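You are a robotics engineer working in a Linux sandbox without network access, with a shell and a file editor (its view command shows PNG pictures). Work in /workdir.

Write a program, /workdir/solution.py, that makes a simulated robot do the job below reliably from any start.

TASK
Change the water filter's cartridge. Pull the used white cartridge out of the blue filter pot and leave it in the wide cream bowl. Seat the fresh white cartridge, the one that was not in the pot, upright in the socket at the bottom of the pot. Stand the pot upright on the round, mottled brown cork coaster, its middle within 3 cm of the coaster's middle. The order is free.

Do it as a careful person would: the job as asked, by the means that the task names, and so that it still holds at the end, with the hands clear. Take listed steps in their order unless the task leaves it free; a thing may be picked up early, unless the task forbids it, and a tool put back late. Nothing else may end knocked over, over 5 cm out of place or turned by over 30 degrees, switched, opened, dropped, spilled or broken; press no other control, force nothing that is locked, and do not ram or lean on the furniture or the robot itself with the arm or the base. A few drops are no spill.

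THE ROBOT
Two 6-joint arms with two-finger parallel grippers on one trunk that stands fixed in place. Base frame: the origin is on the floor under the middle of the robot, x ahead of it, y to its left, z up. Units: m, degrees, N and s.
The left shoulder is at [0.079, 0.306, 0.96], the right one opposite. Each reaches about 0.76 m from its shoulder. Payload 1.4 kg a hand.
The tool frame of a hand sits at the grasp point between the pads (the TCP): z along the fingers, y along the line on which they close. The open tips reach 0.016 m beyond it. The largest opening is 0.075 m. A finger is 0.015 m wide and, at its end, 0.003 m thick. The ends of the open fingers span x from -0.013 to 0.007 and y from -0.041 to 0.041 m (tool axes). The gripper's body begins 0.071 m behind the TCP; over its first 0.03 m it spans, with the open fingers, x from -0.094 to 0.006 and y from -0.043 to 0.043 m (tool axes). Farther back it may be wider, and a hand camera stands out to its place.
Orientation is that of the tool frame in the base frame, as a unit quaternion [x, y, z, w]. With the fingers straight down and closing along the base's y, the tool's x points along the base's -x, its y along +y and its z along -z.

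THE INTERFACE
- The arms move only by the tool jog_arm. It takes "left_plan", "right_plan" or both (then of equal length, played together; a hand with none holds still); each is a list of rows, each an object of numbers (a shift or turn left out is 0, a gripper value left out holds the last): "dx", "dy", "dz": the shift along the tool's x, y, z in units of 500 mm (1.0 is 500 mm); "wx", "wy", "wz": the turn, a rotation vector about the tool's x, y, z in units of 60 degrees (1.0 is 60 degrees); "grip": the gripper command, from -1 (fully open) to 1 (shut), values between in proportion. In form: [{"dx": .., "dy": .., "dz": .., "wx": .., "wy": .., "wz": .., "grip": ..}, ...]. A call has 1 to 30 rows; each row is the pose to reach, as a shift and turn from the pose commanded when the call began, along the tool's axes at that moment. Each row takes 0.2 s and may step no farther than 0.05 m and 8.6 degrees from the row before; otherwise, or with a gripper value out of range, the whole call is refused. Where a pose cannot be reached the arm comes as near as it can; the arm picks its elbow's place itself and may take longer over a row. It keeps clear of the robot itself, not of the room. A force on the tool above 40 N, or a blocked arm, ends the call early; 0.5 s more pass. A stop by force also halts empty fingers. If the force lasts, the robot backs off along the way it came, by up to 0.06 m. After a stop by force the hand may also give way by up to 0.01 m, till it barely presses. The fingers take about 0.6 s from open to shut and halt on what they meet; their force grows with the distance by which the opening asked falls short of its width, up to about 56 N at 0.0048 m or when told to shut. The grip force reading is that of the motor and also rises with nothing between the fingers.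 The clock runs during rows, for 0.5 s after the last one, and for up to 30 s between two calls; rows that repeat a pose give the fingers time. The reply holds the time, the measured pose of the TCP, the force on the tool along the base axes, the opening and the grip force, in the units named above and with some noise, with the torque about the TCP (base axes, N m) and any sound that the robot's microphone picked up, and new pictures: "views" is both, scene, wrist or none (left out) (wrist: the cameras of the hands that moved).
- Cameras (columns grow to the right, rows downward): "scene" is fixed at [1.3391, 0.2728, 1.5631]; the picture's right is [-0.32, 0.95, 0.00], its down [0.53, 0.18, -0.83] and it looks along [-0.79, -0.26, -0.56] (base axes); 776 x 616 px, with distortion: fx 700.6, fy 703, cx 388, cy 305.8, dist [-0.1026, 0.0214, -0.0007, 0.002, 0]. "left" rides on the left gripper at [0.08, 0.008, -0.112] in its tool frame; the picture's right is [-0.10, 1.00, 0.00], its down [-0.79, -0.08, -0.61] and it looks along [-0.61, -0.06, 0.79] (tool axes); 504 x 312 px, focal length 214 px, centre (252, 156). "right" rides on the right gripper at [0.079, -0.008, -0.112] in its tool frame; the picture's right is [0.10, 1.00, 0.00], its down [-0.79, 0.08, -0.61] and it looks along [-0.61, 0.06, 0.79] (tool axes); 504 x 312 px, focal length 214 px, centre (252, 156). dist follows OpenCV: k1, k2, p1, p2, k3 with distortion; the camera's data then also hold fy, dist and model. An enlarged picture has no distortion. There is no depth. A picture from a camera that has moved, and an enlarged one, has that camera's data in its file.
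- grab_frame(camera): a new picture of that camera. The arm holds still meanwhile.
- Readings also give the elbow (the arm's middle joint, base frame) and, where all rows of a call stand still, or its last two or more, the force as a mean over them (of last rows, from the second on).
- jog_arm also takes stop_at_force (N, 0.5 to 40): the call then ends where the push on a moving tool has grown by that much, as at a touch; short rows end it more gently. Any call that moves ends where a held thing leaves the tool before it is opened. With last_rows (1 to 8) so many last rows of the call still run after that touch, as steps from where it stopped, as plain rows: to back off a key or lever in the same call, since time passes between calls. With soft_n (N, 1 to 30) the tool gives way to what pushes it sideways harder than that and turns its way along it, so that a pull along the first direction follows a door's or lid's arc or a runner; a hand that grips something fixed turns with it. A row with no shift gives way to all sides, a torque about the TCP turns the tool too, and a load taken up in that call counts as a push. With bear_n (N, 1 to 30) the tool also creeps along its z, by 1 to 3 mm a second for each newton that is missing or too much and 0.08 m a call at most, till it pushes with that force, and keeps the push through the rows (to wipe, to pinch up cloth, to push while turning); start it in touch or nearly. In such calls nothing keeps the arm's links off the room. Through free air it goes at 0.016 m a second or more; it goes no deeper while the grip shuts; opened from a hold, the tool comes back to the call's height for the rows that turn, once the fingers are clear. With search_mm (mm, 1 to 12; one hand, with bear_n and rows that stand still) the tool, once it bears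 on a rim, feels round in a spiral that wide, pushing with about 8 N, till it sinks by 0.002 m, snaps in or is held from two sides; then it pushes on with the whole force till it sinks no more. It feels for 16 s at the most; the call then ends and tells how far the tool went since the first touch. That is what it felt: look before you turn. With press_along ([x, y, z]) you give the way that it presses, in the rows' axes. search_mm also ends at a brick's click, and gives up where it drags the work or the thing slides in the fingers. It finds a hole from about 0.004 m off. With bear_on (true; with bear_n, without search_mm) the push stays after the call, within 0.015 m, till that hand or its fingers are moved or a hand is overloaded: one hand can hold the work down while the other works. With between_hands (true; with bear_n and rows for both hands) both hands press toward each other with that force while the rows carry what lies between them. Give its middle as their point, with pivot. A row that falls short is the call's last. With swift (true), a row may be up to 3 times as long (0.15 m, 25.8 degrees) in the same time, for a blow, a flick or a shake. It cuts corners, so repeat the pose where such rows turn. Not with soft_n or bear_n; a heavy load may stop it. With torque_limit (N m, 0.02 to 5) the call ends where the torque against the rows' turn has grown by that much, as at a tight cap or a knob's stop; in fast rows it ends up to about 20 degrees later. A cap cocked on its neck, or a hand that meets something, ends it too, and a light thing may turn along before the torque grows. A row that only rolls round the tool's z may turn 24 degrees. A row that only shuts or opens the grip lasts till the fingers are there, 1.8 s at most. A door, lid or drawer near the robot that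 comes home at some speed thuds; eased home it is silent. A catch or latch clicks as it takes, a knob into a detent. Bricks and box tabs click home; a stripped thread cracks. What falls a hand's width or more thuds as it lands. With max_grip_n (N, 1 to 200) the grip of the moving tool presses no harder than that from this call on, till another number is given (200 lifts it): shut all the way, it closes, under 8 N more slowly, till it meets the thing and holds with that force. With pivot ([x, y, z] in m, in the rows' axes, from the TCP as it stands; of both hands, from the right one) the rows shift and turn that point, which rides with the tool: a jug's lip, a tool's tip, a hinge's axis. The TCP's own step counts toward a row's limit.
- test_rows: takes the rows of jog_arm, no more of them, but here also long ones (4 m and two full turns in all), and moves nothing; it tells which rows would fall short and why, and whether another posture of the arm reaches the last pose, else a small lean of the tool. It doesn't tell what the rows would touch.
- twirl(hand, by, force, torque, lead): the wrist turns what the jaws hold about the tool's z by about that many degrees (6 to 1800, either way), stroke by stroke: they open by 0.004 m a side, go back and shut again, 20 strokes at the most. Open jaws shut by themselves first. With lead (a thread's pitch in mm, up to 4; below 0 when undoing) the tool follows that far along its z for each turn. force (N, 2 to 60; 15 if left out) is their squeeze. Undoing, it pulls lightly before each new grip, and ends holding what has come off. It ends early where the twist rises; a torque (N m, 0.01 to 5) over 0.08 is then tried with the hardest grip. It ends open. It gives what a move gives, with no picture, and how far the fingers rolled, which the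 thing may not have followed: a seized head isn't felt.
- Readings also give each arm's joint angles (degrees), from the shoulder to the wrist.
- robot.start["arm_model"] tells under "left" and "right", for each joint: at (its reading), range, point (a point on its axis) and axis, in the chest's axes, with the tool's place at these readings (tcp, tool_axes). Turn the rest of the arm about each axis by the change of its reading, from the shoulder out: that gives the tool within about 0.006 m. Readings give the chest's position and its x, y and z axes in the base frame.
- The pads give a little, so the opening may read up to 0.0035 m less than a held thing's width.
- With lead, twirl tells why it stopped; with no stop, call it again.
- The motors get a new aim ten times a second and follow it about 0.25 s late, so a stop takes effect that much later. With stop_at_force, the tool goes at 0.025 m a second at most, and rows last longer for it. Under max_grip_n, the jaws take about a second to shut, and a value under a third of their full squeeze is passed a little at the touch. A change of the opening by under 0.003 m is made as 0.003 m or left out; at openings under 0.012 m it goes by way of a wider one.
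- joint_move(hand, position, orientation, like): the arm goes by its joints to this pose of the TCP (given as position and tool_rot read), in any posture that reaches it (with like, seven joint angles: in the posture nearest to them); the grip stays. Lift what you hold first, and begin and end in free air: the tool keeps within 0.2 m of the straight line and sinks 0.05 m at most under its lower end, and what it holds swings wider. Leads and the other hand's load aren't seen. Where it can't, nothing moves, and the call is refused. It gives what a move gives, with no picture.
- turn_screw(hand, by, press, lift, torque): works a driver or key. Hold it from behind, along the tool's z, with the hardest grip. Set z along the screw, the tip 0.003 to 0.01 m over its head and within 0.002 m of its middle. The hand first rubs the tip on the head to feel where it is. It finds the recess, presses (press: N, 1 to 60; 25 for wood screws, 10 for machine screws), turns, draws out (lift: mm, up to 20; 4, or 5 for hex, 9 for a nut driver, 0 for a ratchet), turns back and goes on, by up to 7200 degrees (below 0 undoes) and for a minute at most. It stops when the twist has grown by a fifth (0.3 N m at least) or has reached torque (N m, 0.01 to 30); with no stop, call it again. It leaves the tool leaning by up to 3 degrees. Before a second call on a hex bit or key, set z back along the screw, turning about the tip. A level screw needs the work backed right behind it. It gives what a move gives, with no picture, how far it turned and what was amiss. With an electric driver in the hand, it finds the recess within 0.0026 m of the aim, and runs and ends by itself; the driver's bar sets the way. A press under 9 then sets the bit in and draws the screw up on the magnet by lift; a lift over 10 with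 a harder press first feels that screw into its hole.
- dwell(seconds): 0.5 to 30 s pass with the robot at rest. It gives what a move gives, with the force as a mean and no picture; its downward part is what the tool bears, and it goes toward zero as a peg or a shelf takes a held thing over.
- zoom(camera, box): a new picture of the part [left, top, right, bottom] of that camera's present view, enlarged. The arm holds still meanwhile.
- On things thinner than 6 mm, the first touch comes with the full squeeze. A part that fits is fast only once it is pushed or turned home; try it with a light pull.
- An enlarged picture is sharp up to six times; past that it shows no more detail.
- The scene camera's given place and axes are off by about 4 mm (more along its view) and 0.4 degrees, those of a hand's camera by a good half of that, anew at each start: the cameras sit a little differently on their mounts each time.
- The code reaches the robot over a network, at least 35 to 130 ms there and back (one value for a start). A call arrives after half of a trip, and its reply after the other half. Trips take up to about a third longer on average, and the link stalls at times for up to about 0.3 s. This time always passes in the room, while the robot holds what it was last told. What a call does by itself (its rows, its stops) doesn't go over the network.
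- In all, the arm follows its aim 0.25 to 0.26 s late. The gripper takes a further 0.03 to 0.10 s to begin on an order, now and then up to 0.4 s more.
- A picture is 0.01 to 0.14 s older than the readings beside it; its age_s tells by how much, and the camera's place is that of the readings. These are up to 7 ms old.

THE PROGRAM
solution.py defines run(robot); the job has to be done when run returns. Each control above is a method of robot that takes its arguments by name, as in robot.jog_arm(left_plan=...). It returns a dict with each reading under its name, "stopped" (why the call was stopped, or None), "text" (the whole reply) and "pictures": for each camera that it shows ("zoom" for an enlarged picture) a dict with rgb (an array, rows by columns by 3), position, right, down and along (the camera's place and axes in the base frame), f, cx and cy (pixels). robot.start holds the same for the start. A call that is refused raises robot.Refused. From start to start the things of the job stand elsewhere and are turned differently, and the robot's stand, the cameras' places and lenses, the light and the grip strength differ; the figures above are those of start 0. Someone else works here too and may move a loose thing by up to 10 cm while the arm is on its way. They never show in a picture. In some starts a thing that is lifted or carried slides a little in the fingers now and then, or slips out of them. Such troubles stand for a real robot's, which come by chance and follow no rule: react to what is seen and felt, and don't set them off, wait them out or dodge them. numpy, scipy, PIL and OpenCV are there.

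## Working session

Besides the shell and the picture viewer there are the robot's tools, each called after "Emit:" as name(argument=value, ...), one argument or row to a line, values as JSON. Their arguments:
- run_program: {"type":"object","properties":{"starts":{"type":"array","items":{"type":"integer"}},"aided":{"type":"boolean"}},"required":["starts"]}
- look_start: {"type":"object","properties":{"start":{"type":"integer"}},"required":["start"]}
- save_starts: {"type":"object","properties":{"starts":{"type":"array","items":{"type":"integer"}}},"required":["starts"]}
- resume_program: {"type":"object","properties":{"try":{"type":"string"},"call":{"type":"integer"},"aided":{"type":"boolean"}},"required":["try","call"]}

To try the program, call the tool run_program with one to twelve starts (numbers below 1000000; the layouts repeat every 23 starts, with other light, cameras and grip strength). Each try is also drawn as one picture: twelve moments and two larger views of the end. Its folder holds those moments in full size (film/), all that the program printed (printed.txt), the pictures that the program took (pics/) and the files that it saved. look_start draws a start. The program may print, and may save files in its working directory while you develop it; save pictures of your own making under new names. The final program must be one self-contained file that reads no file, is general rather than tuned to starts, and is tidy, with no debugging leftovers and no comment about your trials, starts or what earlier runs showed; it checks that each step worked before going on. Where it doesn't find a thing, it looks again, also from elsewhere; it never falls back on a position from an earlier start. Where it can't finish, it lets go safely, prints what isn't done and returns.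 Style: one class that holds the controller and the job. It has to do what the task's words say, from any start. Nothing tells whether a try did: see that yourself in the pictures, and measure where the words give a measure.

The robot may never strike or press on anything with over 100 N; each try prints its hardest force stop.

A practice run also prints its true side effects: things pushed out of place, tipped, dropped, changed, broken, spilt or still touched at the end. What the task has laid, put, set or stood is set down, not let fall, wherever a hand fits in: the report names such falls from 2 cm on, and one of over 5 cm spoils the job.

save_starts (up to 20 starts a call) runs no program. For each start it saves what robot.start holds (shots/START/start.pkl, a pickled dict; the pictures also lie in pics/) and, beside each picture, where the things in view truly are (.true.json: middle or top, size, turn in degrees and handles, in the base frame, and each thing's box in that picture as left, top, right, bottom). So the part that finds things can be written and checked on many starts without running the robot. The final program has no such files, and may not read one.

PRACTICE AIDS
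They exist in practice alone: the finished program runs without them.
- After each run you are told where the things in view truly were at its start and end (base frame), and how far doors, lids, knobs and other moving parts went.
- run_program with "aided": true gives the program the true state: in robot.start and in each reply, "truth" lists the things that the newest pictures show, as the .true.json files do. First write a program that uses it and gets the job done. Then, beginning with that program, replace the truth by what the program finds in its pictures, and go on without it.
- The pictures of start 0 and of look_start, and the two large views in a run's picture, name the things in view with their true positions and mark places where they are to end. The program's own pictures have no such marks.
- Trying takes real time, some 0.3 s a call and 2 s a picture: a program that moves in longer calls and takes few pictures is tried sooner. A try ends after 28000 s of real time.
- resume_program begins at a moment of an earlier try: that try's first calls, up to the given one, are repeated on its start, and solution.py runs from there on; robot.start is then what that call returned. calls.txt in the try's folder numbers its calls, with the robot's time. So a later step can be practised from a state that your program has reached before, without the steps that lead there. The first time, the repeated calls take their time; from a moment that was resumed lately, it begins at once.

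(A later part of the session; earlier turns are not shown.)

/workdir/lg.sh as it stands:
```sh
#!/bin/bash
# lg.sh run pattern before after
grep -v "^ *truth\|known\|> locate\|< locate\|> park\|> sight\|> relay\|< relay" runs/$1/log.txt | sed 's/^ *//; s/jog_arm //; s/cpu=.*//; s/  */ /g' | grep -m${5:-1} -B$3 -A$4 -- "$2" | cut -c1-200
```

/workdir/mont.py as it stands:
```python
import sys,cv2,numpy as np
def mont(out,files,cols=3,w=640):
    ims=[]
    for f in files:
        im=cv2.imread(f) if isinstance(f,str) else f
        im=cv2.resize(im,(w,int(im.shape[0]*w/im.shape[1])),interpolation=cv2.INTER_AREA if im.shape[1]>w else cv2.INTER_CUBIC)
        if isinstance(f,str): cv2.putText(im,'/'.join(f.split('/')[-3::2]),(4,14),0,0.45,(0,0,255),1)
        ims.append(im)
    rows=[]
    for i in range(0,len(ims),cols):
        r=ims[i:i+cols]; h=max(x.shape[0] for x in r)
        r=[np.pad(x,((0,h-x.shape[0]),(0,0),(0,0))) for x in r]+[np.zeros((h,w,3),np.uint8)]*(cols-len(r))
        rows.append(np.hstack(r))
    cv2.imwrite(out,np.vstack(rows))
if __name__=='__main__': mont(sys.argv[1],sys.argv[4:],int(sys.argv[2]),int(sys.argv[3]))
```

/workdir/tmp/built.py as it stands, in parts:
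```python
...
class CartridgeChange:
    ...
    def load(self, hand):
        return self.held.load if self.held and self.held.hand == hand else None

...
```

```bash
cd /workdir; cat runs/022_start29/printed.txt; ./lg.sh 022_start29 "slipped" 25 90
```

```text
Trouble: the pot slipped out of the fingers.
Trouble: the pot is not where it was seen.
Trouble: the pot is not where it was seen.
Trouble: the pot is not where it was seen.
Not found: the pot.
Not done: the pot is not on the coaster.
Not done: the used cartridge is not in the bowl.
Not done: the fresh cartridge is not in the socket.
fit[10] pot d=[-3.7359 22.2553 0.7324] lean=0.4 sup=0.88 n=220
> choose_grip pot plan_coaster ['left']
< choose_grip {cost=0.0733, hand=left, pose=([ 0.5726 -0.0104 1.0265] z=[ 0.6601 -0.3887 -0.6428]), height=None, opening=0.0400} 
> travel left ([0.533 0.0129 1.0651] z=[ 0.6601 -0.3887 -0.6428]) 0.0200
#20 left n=9 t=25.2 p=[0.5315, 0.0103, 1.073] F=[1.9, -2.0, 0.1] w=0.04 g=0.0 
fit[11] pot d=[ 0.3361 11.171 2.0817] lean=0.8 sup=0.87 n=174
< sight view drop=14.9 twist=[-1.6896 3.7078 0. ] thing=<[ 0.538 -0.0573 0.914 ] [0. 0. 1.]> 
> choose_grip pot plan_coaster ['left'] {cost=0.0733, hand=left, pose=([ 0.5726 -0.0104 1.0265] z=[ 0.6601 -0.3887 -0.6428]), height=None, opening=0.0400}
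< choose_grip {cost=0.1089, hand=left, pose=([ 0.5723 -0.0008 1.0265] z=[ 0.6649 -0.3805 -0.6428]), height=None, opening=0.0400} 
#22 left n=7 t=27.5 p=[0.5573, 0.0076, 1.0603] F=[-2.6, 1.3, -0.1] w=0.04 g=0.1 
#23 left n=2 t=28.5 p=[0.5617, 0.0059, 1.0531] F=[-10.2, 5.9, -6.0] w=0.04 g=0.2 
#24 left n=6 t=30.3 p=[0.5728, 0.0005, 1.0403] F=[-5.8, 3.4, -2.8] w=0.04 g=0.0 
< approach {cost=0.1089, hand=left, pose=([ 0.5723 -0.0008 1.0265] z=[ 0.6649 -0.3805 -0.6428]), height=None, opening=0.0400} 
#25 left n=3 t=32.1 p=[0.5741, -0.0016, 1.0428] F=[-4.2, 3.5, -0.2] w=0.0092 g=59.9 
> lift left
#26 left n=7 t=34.1 p=[0.5691, 0.003, 1.0467] F=[-7.7, 4.5, -7.2] w=0.0089 g=60.1 
#27 left n=7 t=36.2 p=[0.5736, 0.0017, 1.0587] F=[1.7, -1.3, -1.7] w=0.0089 g=59.8 
#28 left n=3 t=37.4 p=[0.5764, -0.0009, 1.0614] F=[4.2, -3.7, -1.3] w=0.0089 g=59.5 
#29 left n=3 t=38.6 p=[0.5761, -0.0022, 1.0652] F=[8.4, -4.4, 1.8] w=0.0089 g=59.9 
fit[12] pot d=[ 4.6858 -3.0915 -6.601 ] lean=3.3 sup=0.83 n=165
< sight_load None load=<[ 0.0883 -0.0678 0.0783] [-0.7975 -0.0337 -0.6024]> knob=[ 22.8983 -70.5229 28.9229] world=<[ 0.5455 -0.0625 0.9322] [ 0.0278 -0.0565 0.998 ]> 
< pick left load=<[ 0.0883 -0.0678 0.0783] [-0.7975 -0.0337 -0.6024]> knob=[ 22.8983 -70.5229 28.9229] world=<[ 0.5455 -0.0625 0.9322] [ 0.0278 -0.0565 0.998 ]> 
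> put left plan_coaster coaster
> travel left ([0.5179 0.1912 1.0633] z=[ 0.7315 -0.3195 -0.6024]) 0.0200
#31 left n=14 t=41.6 p=[0.528, 0.1589, 1.1201] F=[-0.5, -1.7, 0.2] w=0.0 g=45.9 stopped in row 11 (left hand): the held thing left the tool; the commanded pose is now the measured one
! travel: RuntimeError('the pot slipped out of the fingers')
! put: RuntimeError('the pot slipped out of the fingers')
! carry: RuntimeError('the pot slipped out of the fingers')
! move_pot: RuntimeError('the pot slipped out of the fingers')
> recover
> travel left ([0.3046 0.4142 1.13 ] z=[ 0.5826 0.2717 -0.766 ])
#32 left n=15 t=45.3 p=[0.3078, 0.4146, 1.1428] F=[1.5, -1.0, -1.6] w=0.0 g=46.1 
> survey
fit[13] pot d=[24.4047 5.4427 -0.3541] lean=1.8 sup=0.22 n=220
fit[14] bowl d=[-0.4431 -0.3144 0.7904] lean=0.4 sup=0.92 n=95
fit[15] coaster d=[ 0.1747 -0.1116 0.0015] lean=0.1 sup=0.47 n=80
fit[16] used d=[ 0.0146 0.0712 -0.4851] lean=0.7 sup=0.94 n=189
< survey ['pot', 'coaster'] 
> travel left ([0.2335 0.5069 1.13 ] z=[ 0.4132 0.4924 -0.766 ])
#39 left n=7 t=49.5 p=[0.2369, 0.5067, 1.1435] F=[2.1, 0.9, 2.4] w=0.0 g=46.5 
> travel right ([ 0.2335 -0.5067 1.13 ] z=[ 0.4132 -0.4924 -0.766 ])
#40 right n=8 t=51.8 p=[0.2352, -0.5054, 1.1348] F=[0.9, 1.3, 0.5] w=0.0751 g=0.0 
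> survey
fit[17] bowl d=[-0.257 -0.1213 0.5083] lean=0.4 sup=0.93 n=95
fit[18] coaster d=[ 0.3189 0.6827 -0.0009] lean=0.0 sup=0.47 n=80
fit[19] used d=[-0.0013 -0.0019 -0.488 ] lean=0.7 sup=0.95 n=189
< survey ['pot', 'coaster'] 
> scan_pot pot
< scan_pot False 
> scan pot points
#46 left n=3 t=55.0 p=[0.2366, 0.5068, 1.1433] F=[1.2, -0.1, 1.4] w=0.04 g=0.0 
> travel left ([0.451 0.1668 1.226 ] z=[ 0.6656 -0.1141 -0.7376])
#47 left n=29 t=61.6 p=[0.4501, 0.1692, 1.2422] F=[-0.3, 0.8, -0.1] w=0.04 g=0.1 
fit[20] pot d=[-1.2045 -0.2284 2.6689] lean=9.4 sup=0.44 n=205
fit[21] pot d=[-6.5593 3.8131 3.5194] lean=9.0 sup=0.42 n=205
> travel left ([0.3046 0.4142 1.13 ] z=[ 0.5826 0.2717 -0.766 ])
#51 left n=26 t=68.7 p=[0.3064, 0.4159, 1.1466] F=[-0.3, -0.3, -0.1] w=0.04 g=0.0 
#52 right n=3 t=70.1 p=[0.2351, -0.5054, 1.1344] F=[0.2, 0.8, 0.2] w=0.04 g=0.0 
> travel right ([ 0.3687 -0.0076 1.24 ] z=[ 0.7767 0.2428 -0.5812])
#53 right n=30 t=76.9 p=[0.3802, -0.0321, 1.2388] F=[-0.9, -4.3, -5.1] w=0.04 g=0.1 
#54 right n=3 t=78.2 p=[0.3652, -0.0093, 1.2434] F=[-0.2, -1.7, -2.2] w=0.04 g=0.0 
fit[22] pot d=[-8.0728 -4.1033 3.9358] lean=9.3 sup=0.38 n=220
> travel right ([ 0.3046 -0.414 1.13 ] z=[ 0.5826 -0.2717 -0.766 ])
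#57 right n=28 t=85.2 p=[0.3048, -0.4141, 1.1338] F=[-0.8, 1.5, -2.3] w=0.04 g=0.0 
< scan False 
> scan pot points
> travel right ([ 0.2489 -0.1868 1.119 ] z=[ 0.3879 0.4216 -0.8196])
#58 right n=11 t=88.7 p=[0.2484, -0.1882, 1.1242] F=[2.4, -1.6, 1.9] w=0.04 g=0.1 
fit[23] pot d=[-9.2039 -1.704 -3.031 ] lean=3.0 sup=0.19 n=220
fit[24] pot d=[-23.9229 -21.3853 -0.8479] lean=6.8 sup=0.20 n=217
> travel right ([ 0.3046 -0.414 1.13 ] z=[ 0.5826 -0.2717 -0.766 ])
#62 right n=11 t=92.7 p=[0.303, -0.41, 1.1319] F=[-1.3, 1.8, -2.6] w=0.04 g=0.0 
> travel left ([0.2341 0.1354 1.124 ] z=[ 0.2983 -0.5263 -0.7962])
#63 left n=13 t=96.5 p=[0.2342, 0.1388, 1.1405] F=[1.2, 0.1, 3.7] w=0.04 g=0.1 
fit[25] pot d=[-23.1001 6.7123 13.1215] lean=10.0 sup=0.51 n=165
> travel left ([0.3046 0.4142 1.13 ] z=[ 0.5826 0.2717 -0.766 ])
#66 left n=13 t=100.7 p=[0.3044, 0.4135, 1.1461] F=[0.4, -1.4, 1.0] w=0.04 g=0.1 
< scan True 
> scan_pot coaster
< scan_pot False 
> scan coaster points
> travel left ([0.4764 0.0864 1.0915] z=[ 0.6261 0.1934 -0.7554])
#67 left n=29 t=107.3 p=[0.4751, 0.0899, 1.1069] F=[-2.1, 4.2, -2.5] w=0.04 g=0.1 
fit[26] coaster d=[-0.0003 0.5106 -1.907 ] lean=0.6 sup=0.64 n=33
> travel left ([0.3046 0.4142 1.13 ] z=[ 0.5826 0.2717 -0.766 ])
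#70 left n=29 t=114.2 p=[0.3068, 0.4147, 1.1427] F=[-0.3, -0.6, -3.0] w=0.04 g=0.0 
> travel right ([0.334 0.0379 1.1599] z=[ 0.17 0.7559 -0.6323])
#71 right n=20 t=119.0 p=[0.3297, 0.0364, 1.1611] F=[-2.2, -1.5, -2.6] w=0.04 g=0.1 
fit[27] coaster d=[-0.7188 -0.0031 -0.5446] lean=2.0 sup=0.88 n=58
> travel right ([ 0.3046 -0.414 1.13 ] z=[ 0.5826 -0.2717 -0.766 ])
#74 right n=20 t=124.1 p=[0.308, -0.4125, 1.1351] F=[1.2, 0.3, 1.7] w=0.04 g=0.1 
< scan True 
> move_pot
> carry pot plan_coaster coaster
> pick pot plan_coaster
> approach pot plan_coaster
> choose_grip pot plan_coaster
< choose_grip {cost=0.1067, hand=left, pose=([0.5191 0.0282 1.025 ] z=[ 0.681 -0.1902 -0.7071]), height=None, opening=0.0400} 
> travel left ([0.4618 0.0461 1.095 ] z=[ 0.681 -0.1902 -0.7071])
#75 left n=17 t=129.0 p=[0.4618, 0.049, 1.1108] F=[-3.0, 3.3, -4.7] w=0.04 g=0.1 
fit[28] pot d=[-10.6407 14.5975 4.6326] lean=14.7 sup=0.47 n=181
! sight: RuntimeError('the pot is not where it was seen')
! approach: RuntimeError('the pot is not where it was seen')
! pick: RuntimeError('the pot is not where it was seen')
! carry: RuntimeError('the pot is not where it was seen')
! move_pot: RuntimeError('the pot is not where it was seen')
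> recover
> travel left ([0.3046 0.4142 1.13 ] z=[ 0.5826 0.2717 -0.766 ])
#77 left n=17 t=133.4 p=[0.3067, 0.4138, 1.1415] F=[0.0, -1.6, -2.2] w=0.04 g=0.1 
> survey
fit[29] pot d=[ 6.915 -8.237 0.0458] lean=0.6 sup=0.22 n=220
fit[30] bowl d=[0.0917 0.054 0.6079] lean=0.4 sup=0.93 n=95
fit[31] coaster d=[ 5.2367 -21.175 0.0103] lean=0.0 sup=0.50 n=74
fit[32] used d=[-0.006 0.0065 -0.4876] lean=0.7 sup=0.94 n=189
< survey ['pot', 'coaster'] 
> travel left ([0.2335 0.5069 1.13 ] z=[ 0.4132 0.4924 -0.766 ])
```

View /workdir/runs/022_start29/film.png

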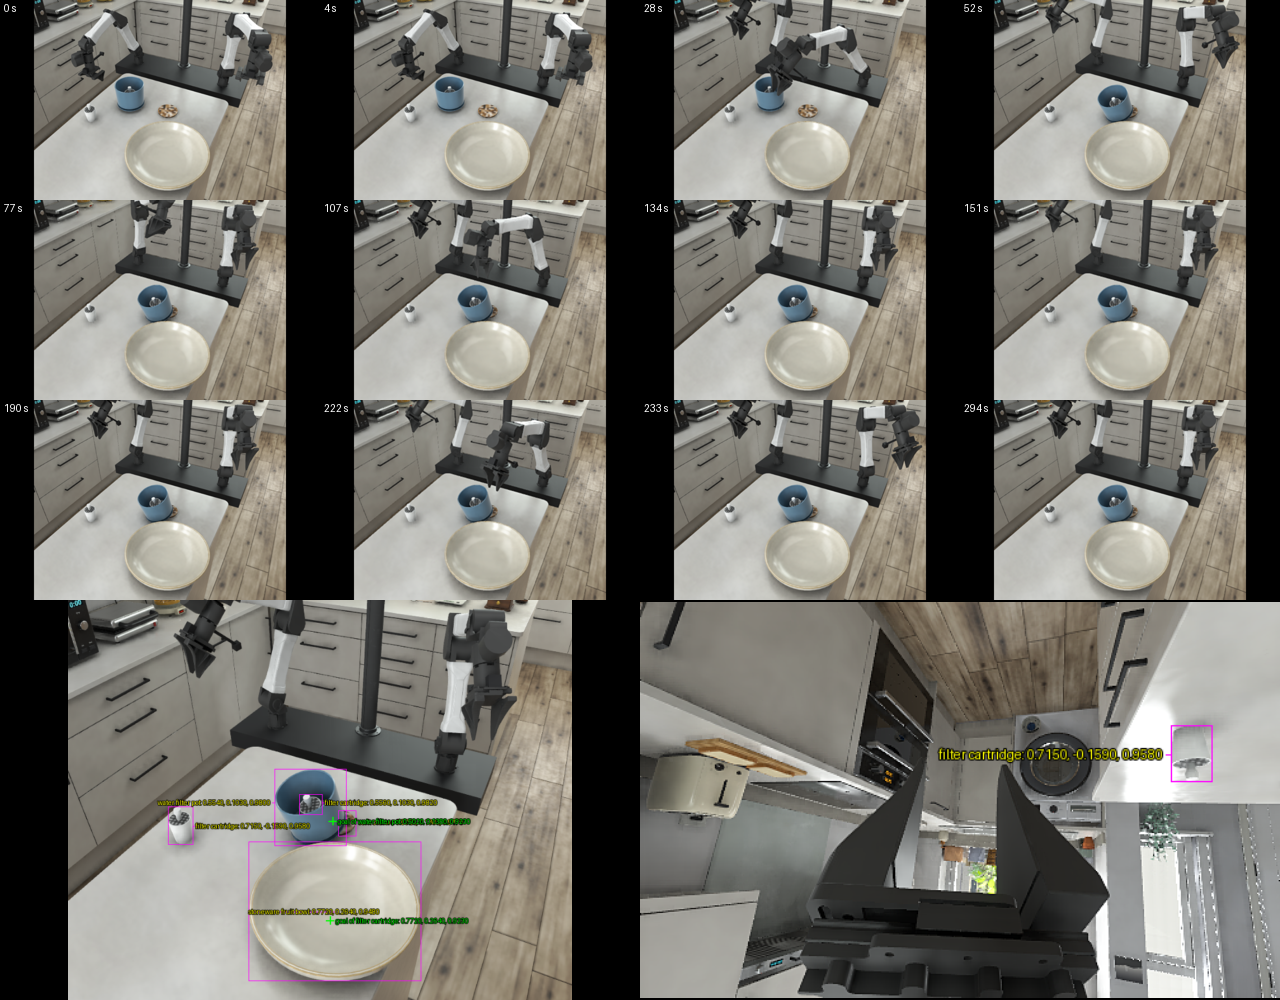

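```bash
cd /workdir; python3 mont.py tmp/m.png 3 500 runs/022_start29/fit_013.jpg runs/022_start29/fit_020.jpg runs/022_start29/fit_022.jpg runs/022_start29/fit_025.jpg runs/022_start29/fit_027.jpg runs/022_start29/fit_028.jpg; grep -n "truth.*pot" runs/022_start29/log.txt | tail -3; python3 - <<'E'
import pickle
s,c=pickle.load(open('runs/022_start29/calls.pkl','rb'))
for t in c[-1][2]['truth']: print(t)
E
```

```text
405:   truth water filter pot [0.554, 0.103, 0.98] [0.892, 1.068] {'tilt': 17}
473:   truth water filter pot [0.554, 0.103, 0.98] [0.892, 1.068] {'tilt': 17}
500:   truth water filter pot [0.554, 0.103, 0.98] [0.892, 1.068] {'tilt': 17}
{'name': 'filter cartridge', 'centre': [0.556, 0.103, 0.982], 'size': [0.052, 0.052, 0.088], 'yaw': -69.0, 'tilt': 17, 'foot_top_z': [0.929, 1.034], 'handles': [[0.565, 0.096, 1.017]]}
{'name': 'stoneware fruit bowl', 'centre': [0.772, 0.264, 0.948], 'size': [0.316, 0.308, 0.067], 'yaw': 170.0, 'tilt': 0, 'foot_top_z': [0.914, 0.981]}
{'name': 'filter cartridge', 'centre': [0.715, -0.159, 0.958], 'size': [0.052, 0.052, 0.088], 'yaw': -168.0, 'tilt': 0, 'foot_top_z': [0.914, 1.002], 'handles': [[0.715, -0.159, 0.995]]}
{'name': 'water filter pot', 'centre': [0.554, 0.103, 0.98], 'size': [0.14, 0.133, 0.124], 'yaw': -74.0, 'tilt': 17, 'foot_top_z': [0.892, 1.068]}
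{'name': 'cork coaster', 'centre': [0.502, 0.138, 0.917], 'size': [0.096, 0.096, 0.006], 'yaw': 116.0, 'tilt': 0, 'foot_top_z': [0.914, 0.92]}
```

View /workdir/tmp/m.png

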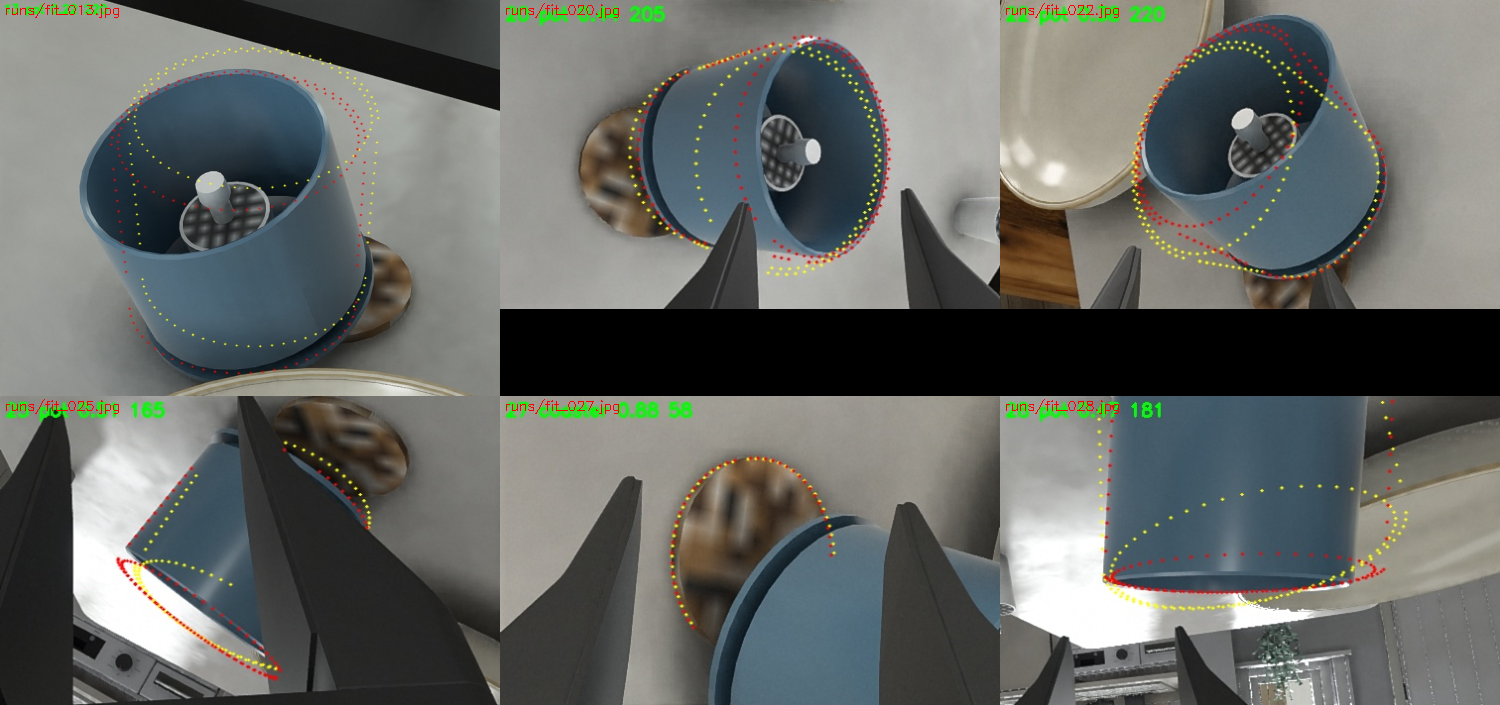

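```bash
cd /workdir; cat runs/022_start43/printed.txt; ./lg.sh 022_start43 "not where" 14 3 3; grep -c . runs/022_start43/log.txt
```

```text
Trouble: the pot is not where it was seen.
TEST: letting go of fresh toward 133
Trouble: the fresh cartridge slipped out of the fingers.
Trouble: the pot is not where it was seen.
Trouble: the pot is not where it was seen.
Trouble: the fresh cartridge is out of reach.
Trouble: the pot is not where it was seen.
Trouble: the pot is not where it was seen.
Trouble: the pot is not where it was seen.
Trouble: the pot is not where it was seen.
Not done: the fresh cartridge is not in the socket.
fit[6] bowl d=[-0.162 -0.1377 -0.1908] lean=0.1 sup=1.00 n=95
fit[7] coaster d=[-0.0073 0.0508 -0.147 ] lean=0.3 sup=0.98 n=96
fit[8] used d=[ 0.0053 -0.0219 -0.3899] lean=0.5 sup=0.98 n=191
< survey [] 
> move_pot
> carry pot plan_coaster coaster
> pick pot plan_coaster
> approach pot plan_coaster
> choose_grip pot plan_coaster
< choose_grip {cost=0.0000, hand=left, pose=([ 0.381 -0.0926 1.025 ] z=[ 0.4519 -0.5439 -0.7071]), height=None, opening=0.0400} 
#16 left n=3 t=18.2 p=[0.304, 0.4148, 1.1332] F=[0.1, 1.8, 2.1] w=0.04 g=0.1 
> travel left ([ 0.3619 -0.0695 1.075 ] z=[ 0.3666 -0.4411 -0.8192])
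#17 left n=20 t=23.0 p=[0.3605, -0.0677, 1.0827] F=[-4.1, 4.1, -5.4] w=0.04 g=0.2 
fit[9] pot d=[ -7.5044 21.7627 -12.4516] lean=4.2 sup=0.56 n=169
! sight: RuntimeError('the pot is not where it was seen')
! approach: RuntimeError('the pot is not where it was seen')
! pick: RuntimeError('the pot is not where it was seen')
! carry: RuntimeError('the pot is not where it was seen')
! move_pot: RuntimeError('the pot is not where it was seen')
> recover
813
```

```bash
cd /workdir; cat runs/022_start38/printed.txt; ./lg.sh 022_start38 "out of reach" 45 40 1
```

```text
TEST: letting go of used toward 147
Trouble: the used cartridge slipped out of the fingers.
Trouble: the used cartridge is out of reach.
Trouble: the used cartridge is out of reach.
Trouble: the used cartridge is out of reach.
Trouble: the used cartridge is out of reach.
Trouble: the used cartridge is out of reach.
Trouble: the used cartridge is out of reach.
Trouble: the used cartridge is out of reach.
Not done: the used cartridge is not in the bowl.
Not done: the fresh cartridge is not in the socket.
#71 left n=6 t=98.0 p=[0.5022, 0.0864, 1.0913] F=[-3.9, 1.7, -3.3] w=0.0168 g=58.3 
#72 left n=3 t=99.2 p=[0.4896, 0.0942, 1.0786] F=[5.5, -3.0, 1.7] w=0.0168 g=57.9 
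#73 left n=3 t=100.6 p=[0.4905, 0.0939, 1.0792] F=[3.8, -2.8, 1.6] w=0.0396 g=0.1 
#74 left n=3 t=102.0 p=[0.4917, 0.0936, 1.0831] F=[3.8, -2.7, 1.4] w=0.0 g=44.2 
! lift: RuntimeError('the used cartridge slipped out of the fingers')
! pick: RuntimeError('the used cartridge slipped out of the fingers')
! carry: RuntimeError('the used cartridge slipped out of the fingers')
! discard_used: RuntimeError('the used cartridge slipped out of the fingers')
> recover
> travel left ([0.3047 0.4142 1.13 ] z=[ 0.5826 0.2717 -0.766 ])
#75 left n=16 t=105.9 p=[0.3079, 0.4157, 1.1389] F=[2.0, -0.1, 1.7] w=0.0 g=44.4 
> scan_pot used
fit[22] pot d=[5.4889 5.62 0.9136] lean=0.2 sup=0.86 n=222
> scan used points
#77 left n=3 t=107.6 p=[0.3079, 0.4154, 1.1387] F=[1.1, 0.6, 0.8] w=0.0399 g=0.2 
> travel left ([0.5344 0.1207 1.1841] z=[ 0.609 -0.4267 -0.6686])
#78 left n=18 t=112.0 p=[0.5316, 0.1235, 1.1914] F=[-7.6, 1.2, -6.4] w=0.0399 g=0.1 
fit[23] pot d=[-9.1863 -4.5146 2.2997] lean=3.4 sup=0.68 n=182
< sight view drop=7.4 twist=[ 3.4469 -0.4066 0. ] thing=<[0.5126 0.0955 0.92 ] [0. 0. 1.]> 
fit[24] used d=[ 0.1265 1.3093 -10.594 ] lean=8.5 sup=0.72 n=103
fit[25] used d=[11.3901 3.7165 1.8218] lean=3.1 sup=0.36 n=163
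fit[26] used d=[ 5.8521 5.9823 -3.1609] lean=8.1 sup=0.36 n=113
> travel left ([0.3047 0.4142 1.13 ] z=[ 0.5826 0.2717 -0.766 ])
#87 left n=17 t=131.0 p=[0.3047, 0.4135, 1.1369] F=[1.5, -0.2, 2.9] w=0.0399 g=0.1 
< scan True 
< scan_pot True 
> survey
fit[27] pot d=[-4.8708 -2.5966 0.8963] lean=0.2 sup=0.87 n=222
fit[28] bowl d=[0.0113 0.0265 0.1156] lean=0.3 sup=0.96 n=95
fit[29] coaster d=[0. 0. 0.] lean=0.0 sup=0.00 n=0
fit[30] used d=[ 0.0086 0.0031 -0.4334] lean=0.3 sup=0.98 n=189
< survey [] 
> discard_used
> carry used plan_bowl bowl
> pick used plan_bowl
> approach used plan_bowl
> choose_grip used plan_bowl
< choose_grip {cost=2.1646, hand=left, pose=([0.5439 0.066 1.0079] z=[ 0.5818 -0.2733 -0.766 ]), height=0.0770, opening=0.0300} 
#93 left n=3 t=134.1 p=[0.3046, 0.4136, 1.1368] F=[1.5, 0.4, 1.2] w=0.03 g=0.1 
> travel left ([0.4369 0.0204 1.2238] z=[ 0.8608 -0.2122 -0.4626])
#94 left n=28 t=140.5 p=[0.4358, 0.0229, 1.2331] F=[-2.6, 3.0, -4.1] w=0.03 g=0.0 
fit[31] pot d=[ 9.4889 -1.2622 6.098 ] lean=2.4 sup=0.91 n=222
< sight view drop=10.1 twist=[1.8038 1.3763 0. ] thing=<[0.5046 0.0902 0.92 ] [0. 0. 1.]> 
fit[32] used d=[-1.2776 -1.7407 -4.2291] lean=3.9 sup=0.85 n=191
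> choose_grip used plan_bowl ['left']
! choose_grip: RuntimeError('the used cartridge is out of reach')
! approach: RuntimeError('the used cartridge is out of reach')
! pick: RuntimeError('the used cartridge is out of reach')
! carry: RuntimeError('the used cartridge is out of reach')
! discard_used: RuntimeError('the used cartridge is out of reach')
> recover
> travel left ([0.3047 0.4142 1.13 ] z=[ 0.5826 0.2717 -0.766 ])
#96 left n=28 t=147.6 p=[0.3041, 0.4142, 1.139] F=[-1.4, -2.0, -4.2] w=0.03 g=0.1 
> survey
fit[33] pot d=[3.1676 2.7452 0.8568] lean=0.3 sup=0.88 n=222
fit[34] bowl d=[-0.007 -0.0506 0.1574] lean=0.3 sup=0.96 n=95
fit[35] coaster d=[0. 0. 0.] lean=0.0 sup=0.00 n=0
fit[36] used d=[-0.0009 0.0048 -0.4352] lean=0.3 sup=0.98 n=189
< survey [] 
> discard_used
> plan_relay used plan_bowl 100.0000
> carry used plan_bowl bowl
> pick used plan_bowl
> approach used plan_bowl
> choose_grip used plan_bowl
! choose_grip: RuntimeError('the used cartridge is out of reach')
! approach: RuntimeError('the used cartridge is out of reach')
! pick: RuntimeError('the used cartridge is out of reach')
! carry: RuntimeError('the used cartridge is out of reach')
! discard_used: RuntimeError('the used cartridge is out of reach')
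> recover
> survey
fit[37] pot d=[-0.0963 -0.2484 0.982 ] lean=0.2 sup=0.87 n=222
fit[38] bowl d=[0.0141 0.0379 0.1191] lean=0.3 sup=0.96 n=95
fit[39] coaster d=[0. 0. 0.] lean=0.0 sup=0.00 n=0
fit[40] used d=[-0.0062 -0.0141 -0.435 ] lean=0.3 sup=0.98 n=189
< survey [] 
> discard_used
> plan_relay used plan_bowl 100.0000
> carry used plan_bowl bowl
> pick used plan_bowl
> approach used plan_bowl
> choose_grip used plan_bowl
! choose_grip: RuntimeError('the used cartridge is out of reach')
! approach: RuntimeError('the used cartridge is out of reach')
! pick: RuntimeError('the used cartridge is out of reach')
```

```bash
cd /workdir; grep -n "fit.*pot\|! sight\|known fresh\|truth filter" runs/022_start43/log.txt | sed 's/  */ /g' | cut -c1-150 | grep -B1 "! sight" ; grep "known used\|known pot\|truth filter cartridge \|truth water" runs/022_start38/log.txt | tail -8; python3 mont.py tmp/m.png 3 500 runs/022_start38/fit_023.jpg runs/022_start38/fit_024.jpg runs/022_start38/fit_032.jpg $(grep -B1 "! sight" runs/022_start43/log.txt | grep -o "fit\[[0-9]*\]" | tr -dc '0-9\n' | head -6 | while read n; do printf "runs/022_start43/fit_%03d.jpg " $n; done)
```

```text
69: fit[9] pot d=[ -7.5044 21.7627 -12.4516] lean=4.2 sup=0.56 n=169
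70: ! sight: RuntimeError('the pot is not where it was seen')
--
430: fit[53] pot d=[-7.1218 -4.0974 8.5056] lean=0.1 sup=0.53 n=125
431: ! sight: RuntimeError('the pot is not where it was seen')
--
490: fit[60] pot d=[-8.592 -2.9263 7.8818] lean=0.9 sup=0.49 n=128
491: ! sight: RuntimeError('the pot is not where it was seen')
--
594: fit[71] pot d=[ 2.7604 -36.6565 -1.971 ] lean=5.3 sup=0.53 n=145
595: ! sight: RuntimeError('the pot is not where it was seen')
--
652: fit[78] pot d=[-12.4722 -5.1047 2.8119] lean=1.4 sup=0.50 n=131
653: ! sight: RuntimeError('the pot is not where it was seen')
--
713: fit[85] pot d=[-5.2516 4.5854 9.412 ] lean=1.2 sup=0.52 n=128
714: ! sight: RuntimeError('the pot is not where it was seen')
--
773: fit[92] pot d=[ -8.302 -12.1684 5.5537] lean=3.0 sup=0.43 n=135
774: ! sight: RuntimeError('the pot is not where it was seen')
   known pot <[0.5077 0.0928 0.92  ] [0. 0. 1.]>
   known used <[0.4979 0.101  0.9528] [ 0.6723 -0.4755  0.5674]>
   truth filter cartridge [0.522, 0.08, 0.983] [0.93, 1.036] {'tilt': 54}
   truth water filter pot [0.504, 0.092, 0.982] [0.92, 1.044] {'tilt': 0}
   known pot <[0.5077 0.0927 0.92  ] [0. 0. 1.]>
   known used <[0.4978 0.101  0.9528] [ 0.6723 -0.4755  0.5674]>
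   truth filter cartridge [0.522, 0.08, 0.983] [0.93, 1.036] {'tilt': 54}
   truth water filter pot [0.504, 0.092, 0.982] [0.92, 1.044] {'tilt': 0}
```

View /workdir/tmp/m.png

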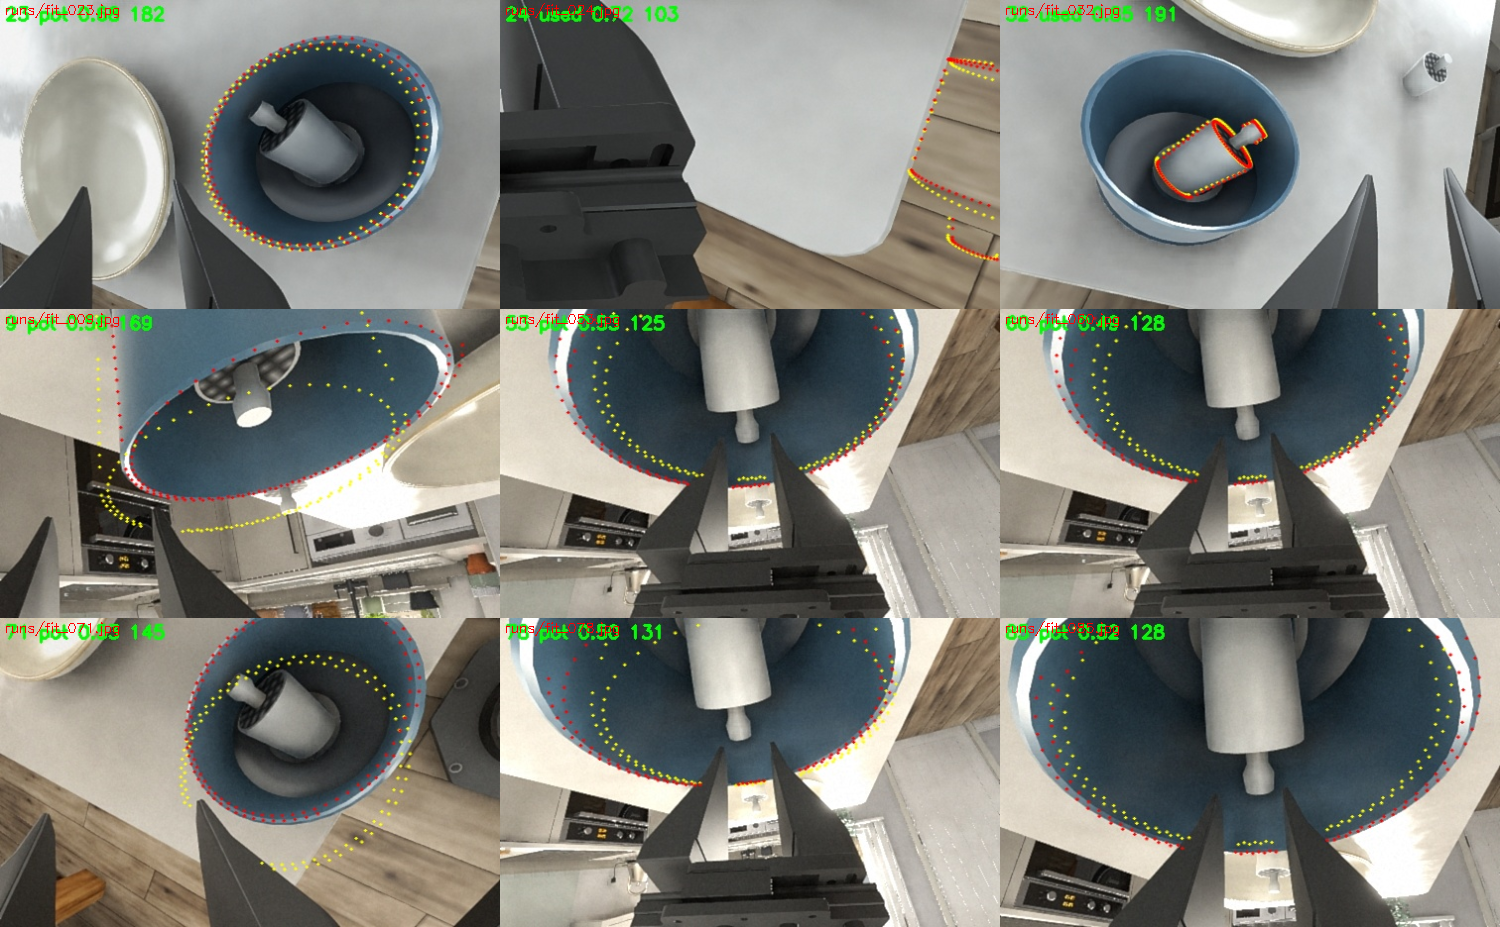

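```bash
cd /workdir; cat t12.py; cat dev.py | head -60; cat t14.py; ls runs | wc -l; du -sh runs; df -h . | tail -1
```

```text
from dev import *
import sys,re
np.set_printoptions(precision=1, suppress=True, linewidth=200)
def load(f):
    v,name,g,others,a,k = pickle.load(open(f,'rb'))
    v.rgb=v.rgb.astype(np.float32); v.mask=v.mask.astype(np.float32)
    def fixshape(d):
        sh=[s for s in (POT,CARTRIDGE,BOWL,COASTER) if s.radius==d['shape'].radius][0]
        return body(sh,d['foot'],d['axis'])
    return v,fixshape(g),[fixshape(o) for o in others],a,k
if __name__=='__main__':
  for f in sorted(glob.glob('runs/013_*/fit_*.pkl')):
    if 'start15' in f or 'start12' in f: continue
    v,g,o,a,k=load(f)
    if a[0]==0.012 and a[-1]==8.0:
        out=f[9:-4]
        for span in (0.012,0.0):
            s=fit(v,g,o,span,*a[1:])
            out+=f" | sup={s.support:.2f} n={s.count:3d} m={s.support*s.count:5.0f} d={(s.foot+KNOB*s.axis-g.foot-KNOB*g.axis)*1000} lean={angle_between(s.axis,g.axis):4.1f}"
        print(out)
import pickle,json,glob,copy
_src=''.join(open(_f).read() for _f in sorted(glob.glob('src/*.py')))
open('tmp/built.py','w').write(_src)
exec(compile(_src,'tmp/built.py','exec'))
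from mont import mont
def draw(view,things,others=(),scale=1,txt=''):
    im=cv2.resize(view.rgb[:,:,::-1].astype(np.uint8),None,fx=scale,fy=scale,interpolation=cv2.INTER_CUBIC)
    for t in things:
        P,N,C=outline(view,t,[o for o in others if o is not t],96)
        for u in project(view,P): cv2.circle(im,tuple(int(x) for x in ((u+.5)*scale-.5)*16),16,(0,0,255),-1,cv2.LINE_AA,4)
    cv2.putText(im,txt,(5,20),0,0.6,(0,255,0),2)
    return im
def tbody(t):
    sh={'w':POT,'s':BOWL,'c':COASTER,'f':CARTRIDGE}[t['name'][0]]
    return body(sh,[*t['centre'][:2],t['foot_top_z'][0]])

def truth(i):
    T={}
    for t in json.load(open(f'shots/{i}/pics/000_scene.true.json'))['things']:
        if 'centre' not in t or t['name'][0] not in 'wscf': continue
        n={'w':'pot','s':'bowl','c':'coaster','f':'fresh'}[t['name'][0]]
        T['used' if n=='fresh' and t['centre'][2]>0.97 else n]=tbody(t)
    return T
def start(i): return pickle.load(open(f'shots/{i}/start.pkl','rb'))
from dev import *
import sys,time
def ctl(i):
    me=CartridgeChange(Record(start=start(i))); me.things=truth(i)
    for n,t in me.things.items():
        if n!='used': me.ground+=list((t.foot+circle(SHAPES[n].outer[1][0],0.))[:,:2])
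    return me
if __name__=='__main__':
  for i in map(int,sys.argv[1:]):
    me=ctl(i)
    me.place('pot',me.pot_target()); pot=me.things['pot']
    r=sorted(flat_distance(a.base,pot.foot) for a in me.arms.values())
    for lean,off,z in ((52,0.022,0.0625),(95,0.008,0.058)):
        out=''
        for az in range(0,360,45):
            me.things['used']=leaning(pot.foot+off*heading(az)+z*UP,az+180,lean)
            p=me.plan_pick('used',me.plan_bowl)
            out+=f" {p.cost:5.1f}{'k' if p.height>0.06 else 'w'}{p.hand[0]}" if p.cost<UNFIT else '     -- '
        print(f"{i:2d} r={r[0]:.2f},{r[1]:.2f} lean {lean}",out,flush=True)
58
6.8G	runs
/dev/vda        252G  8.5G   73G  11% /
```

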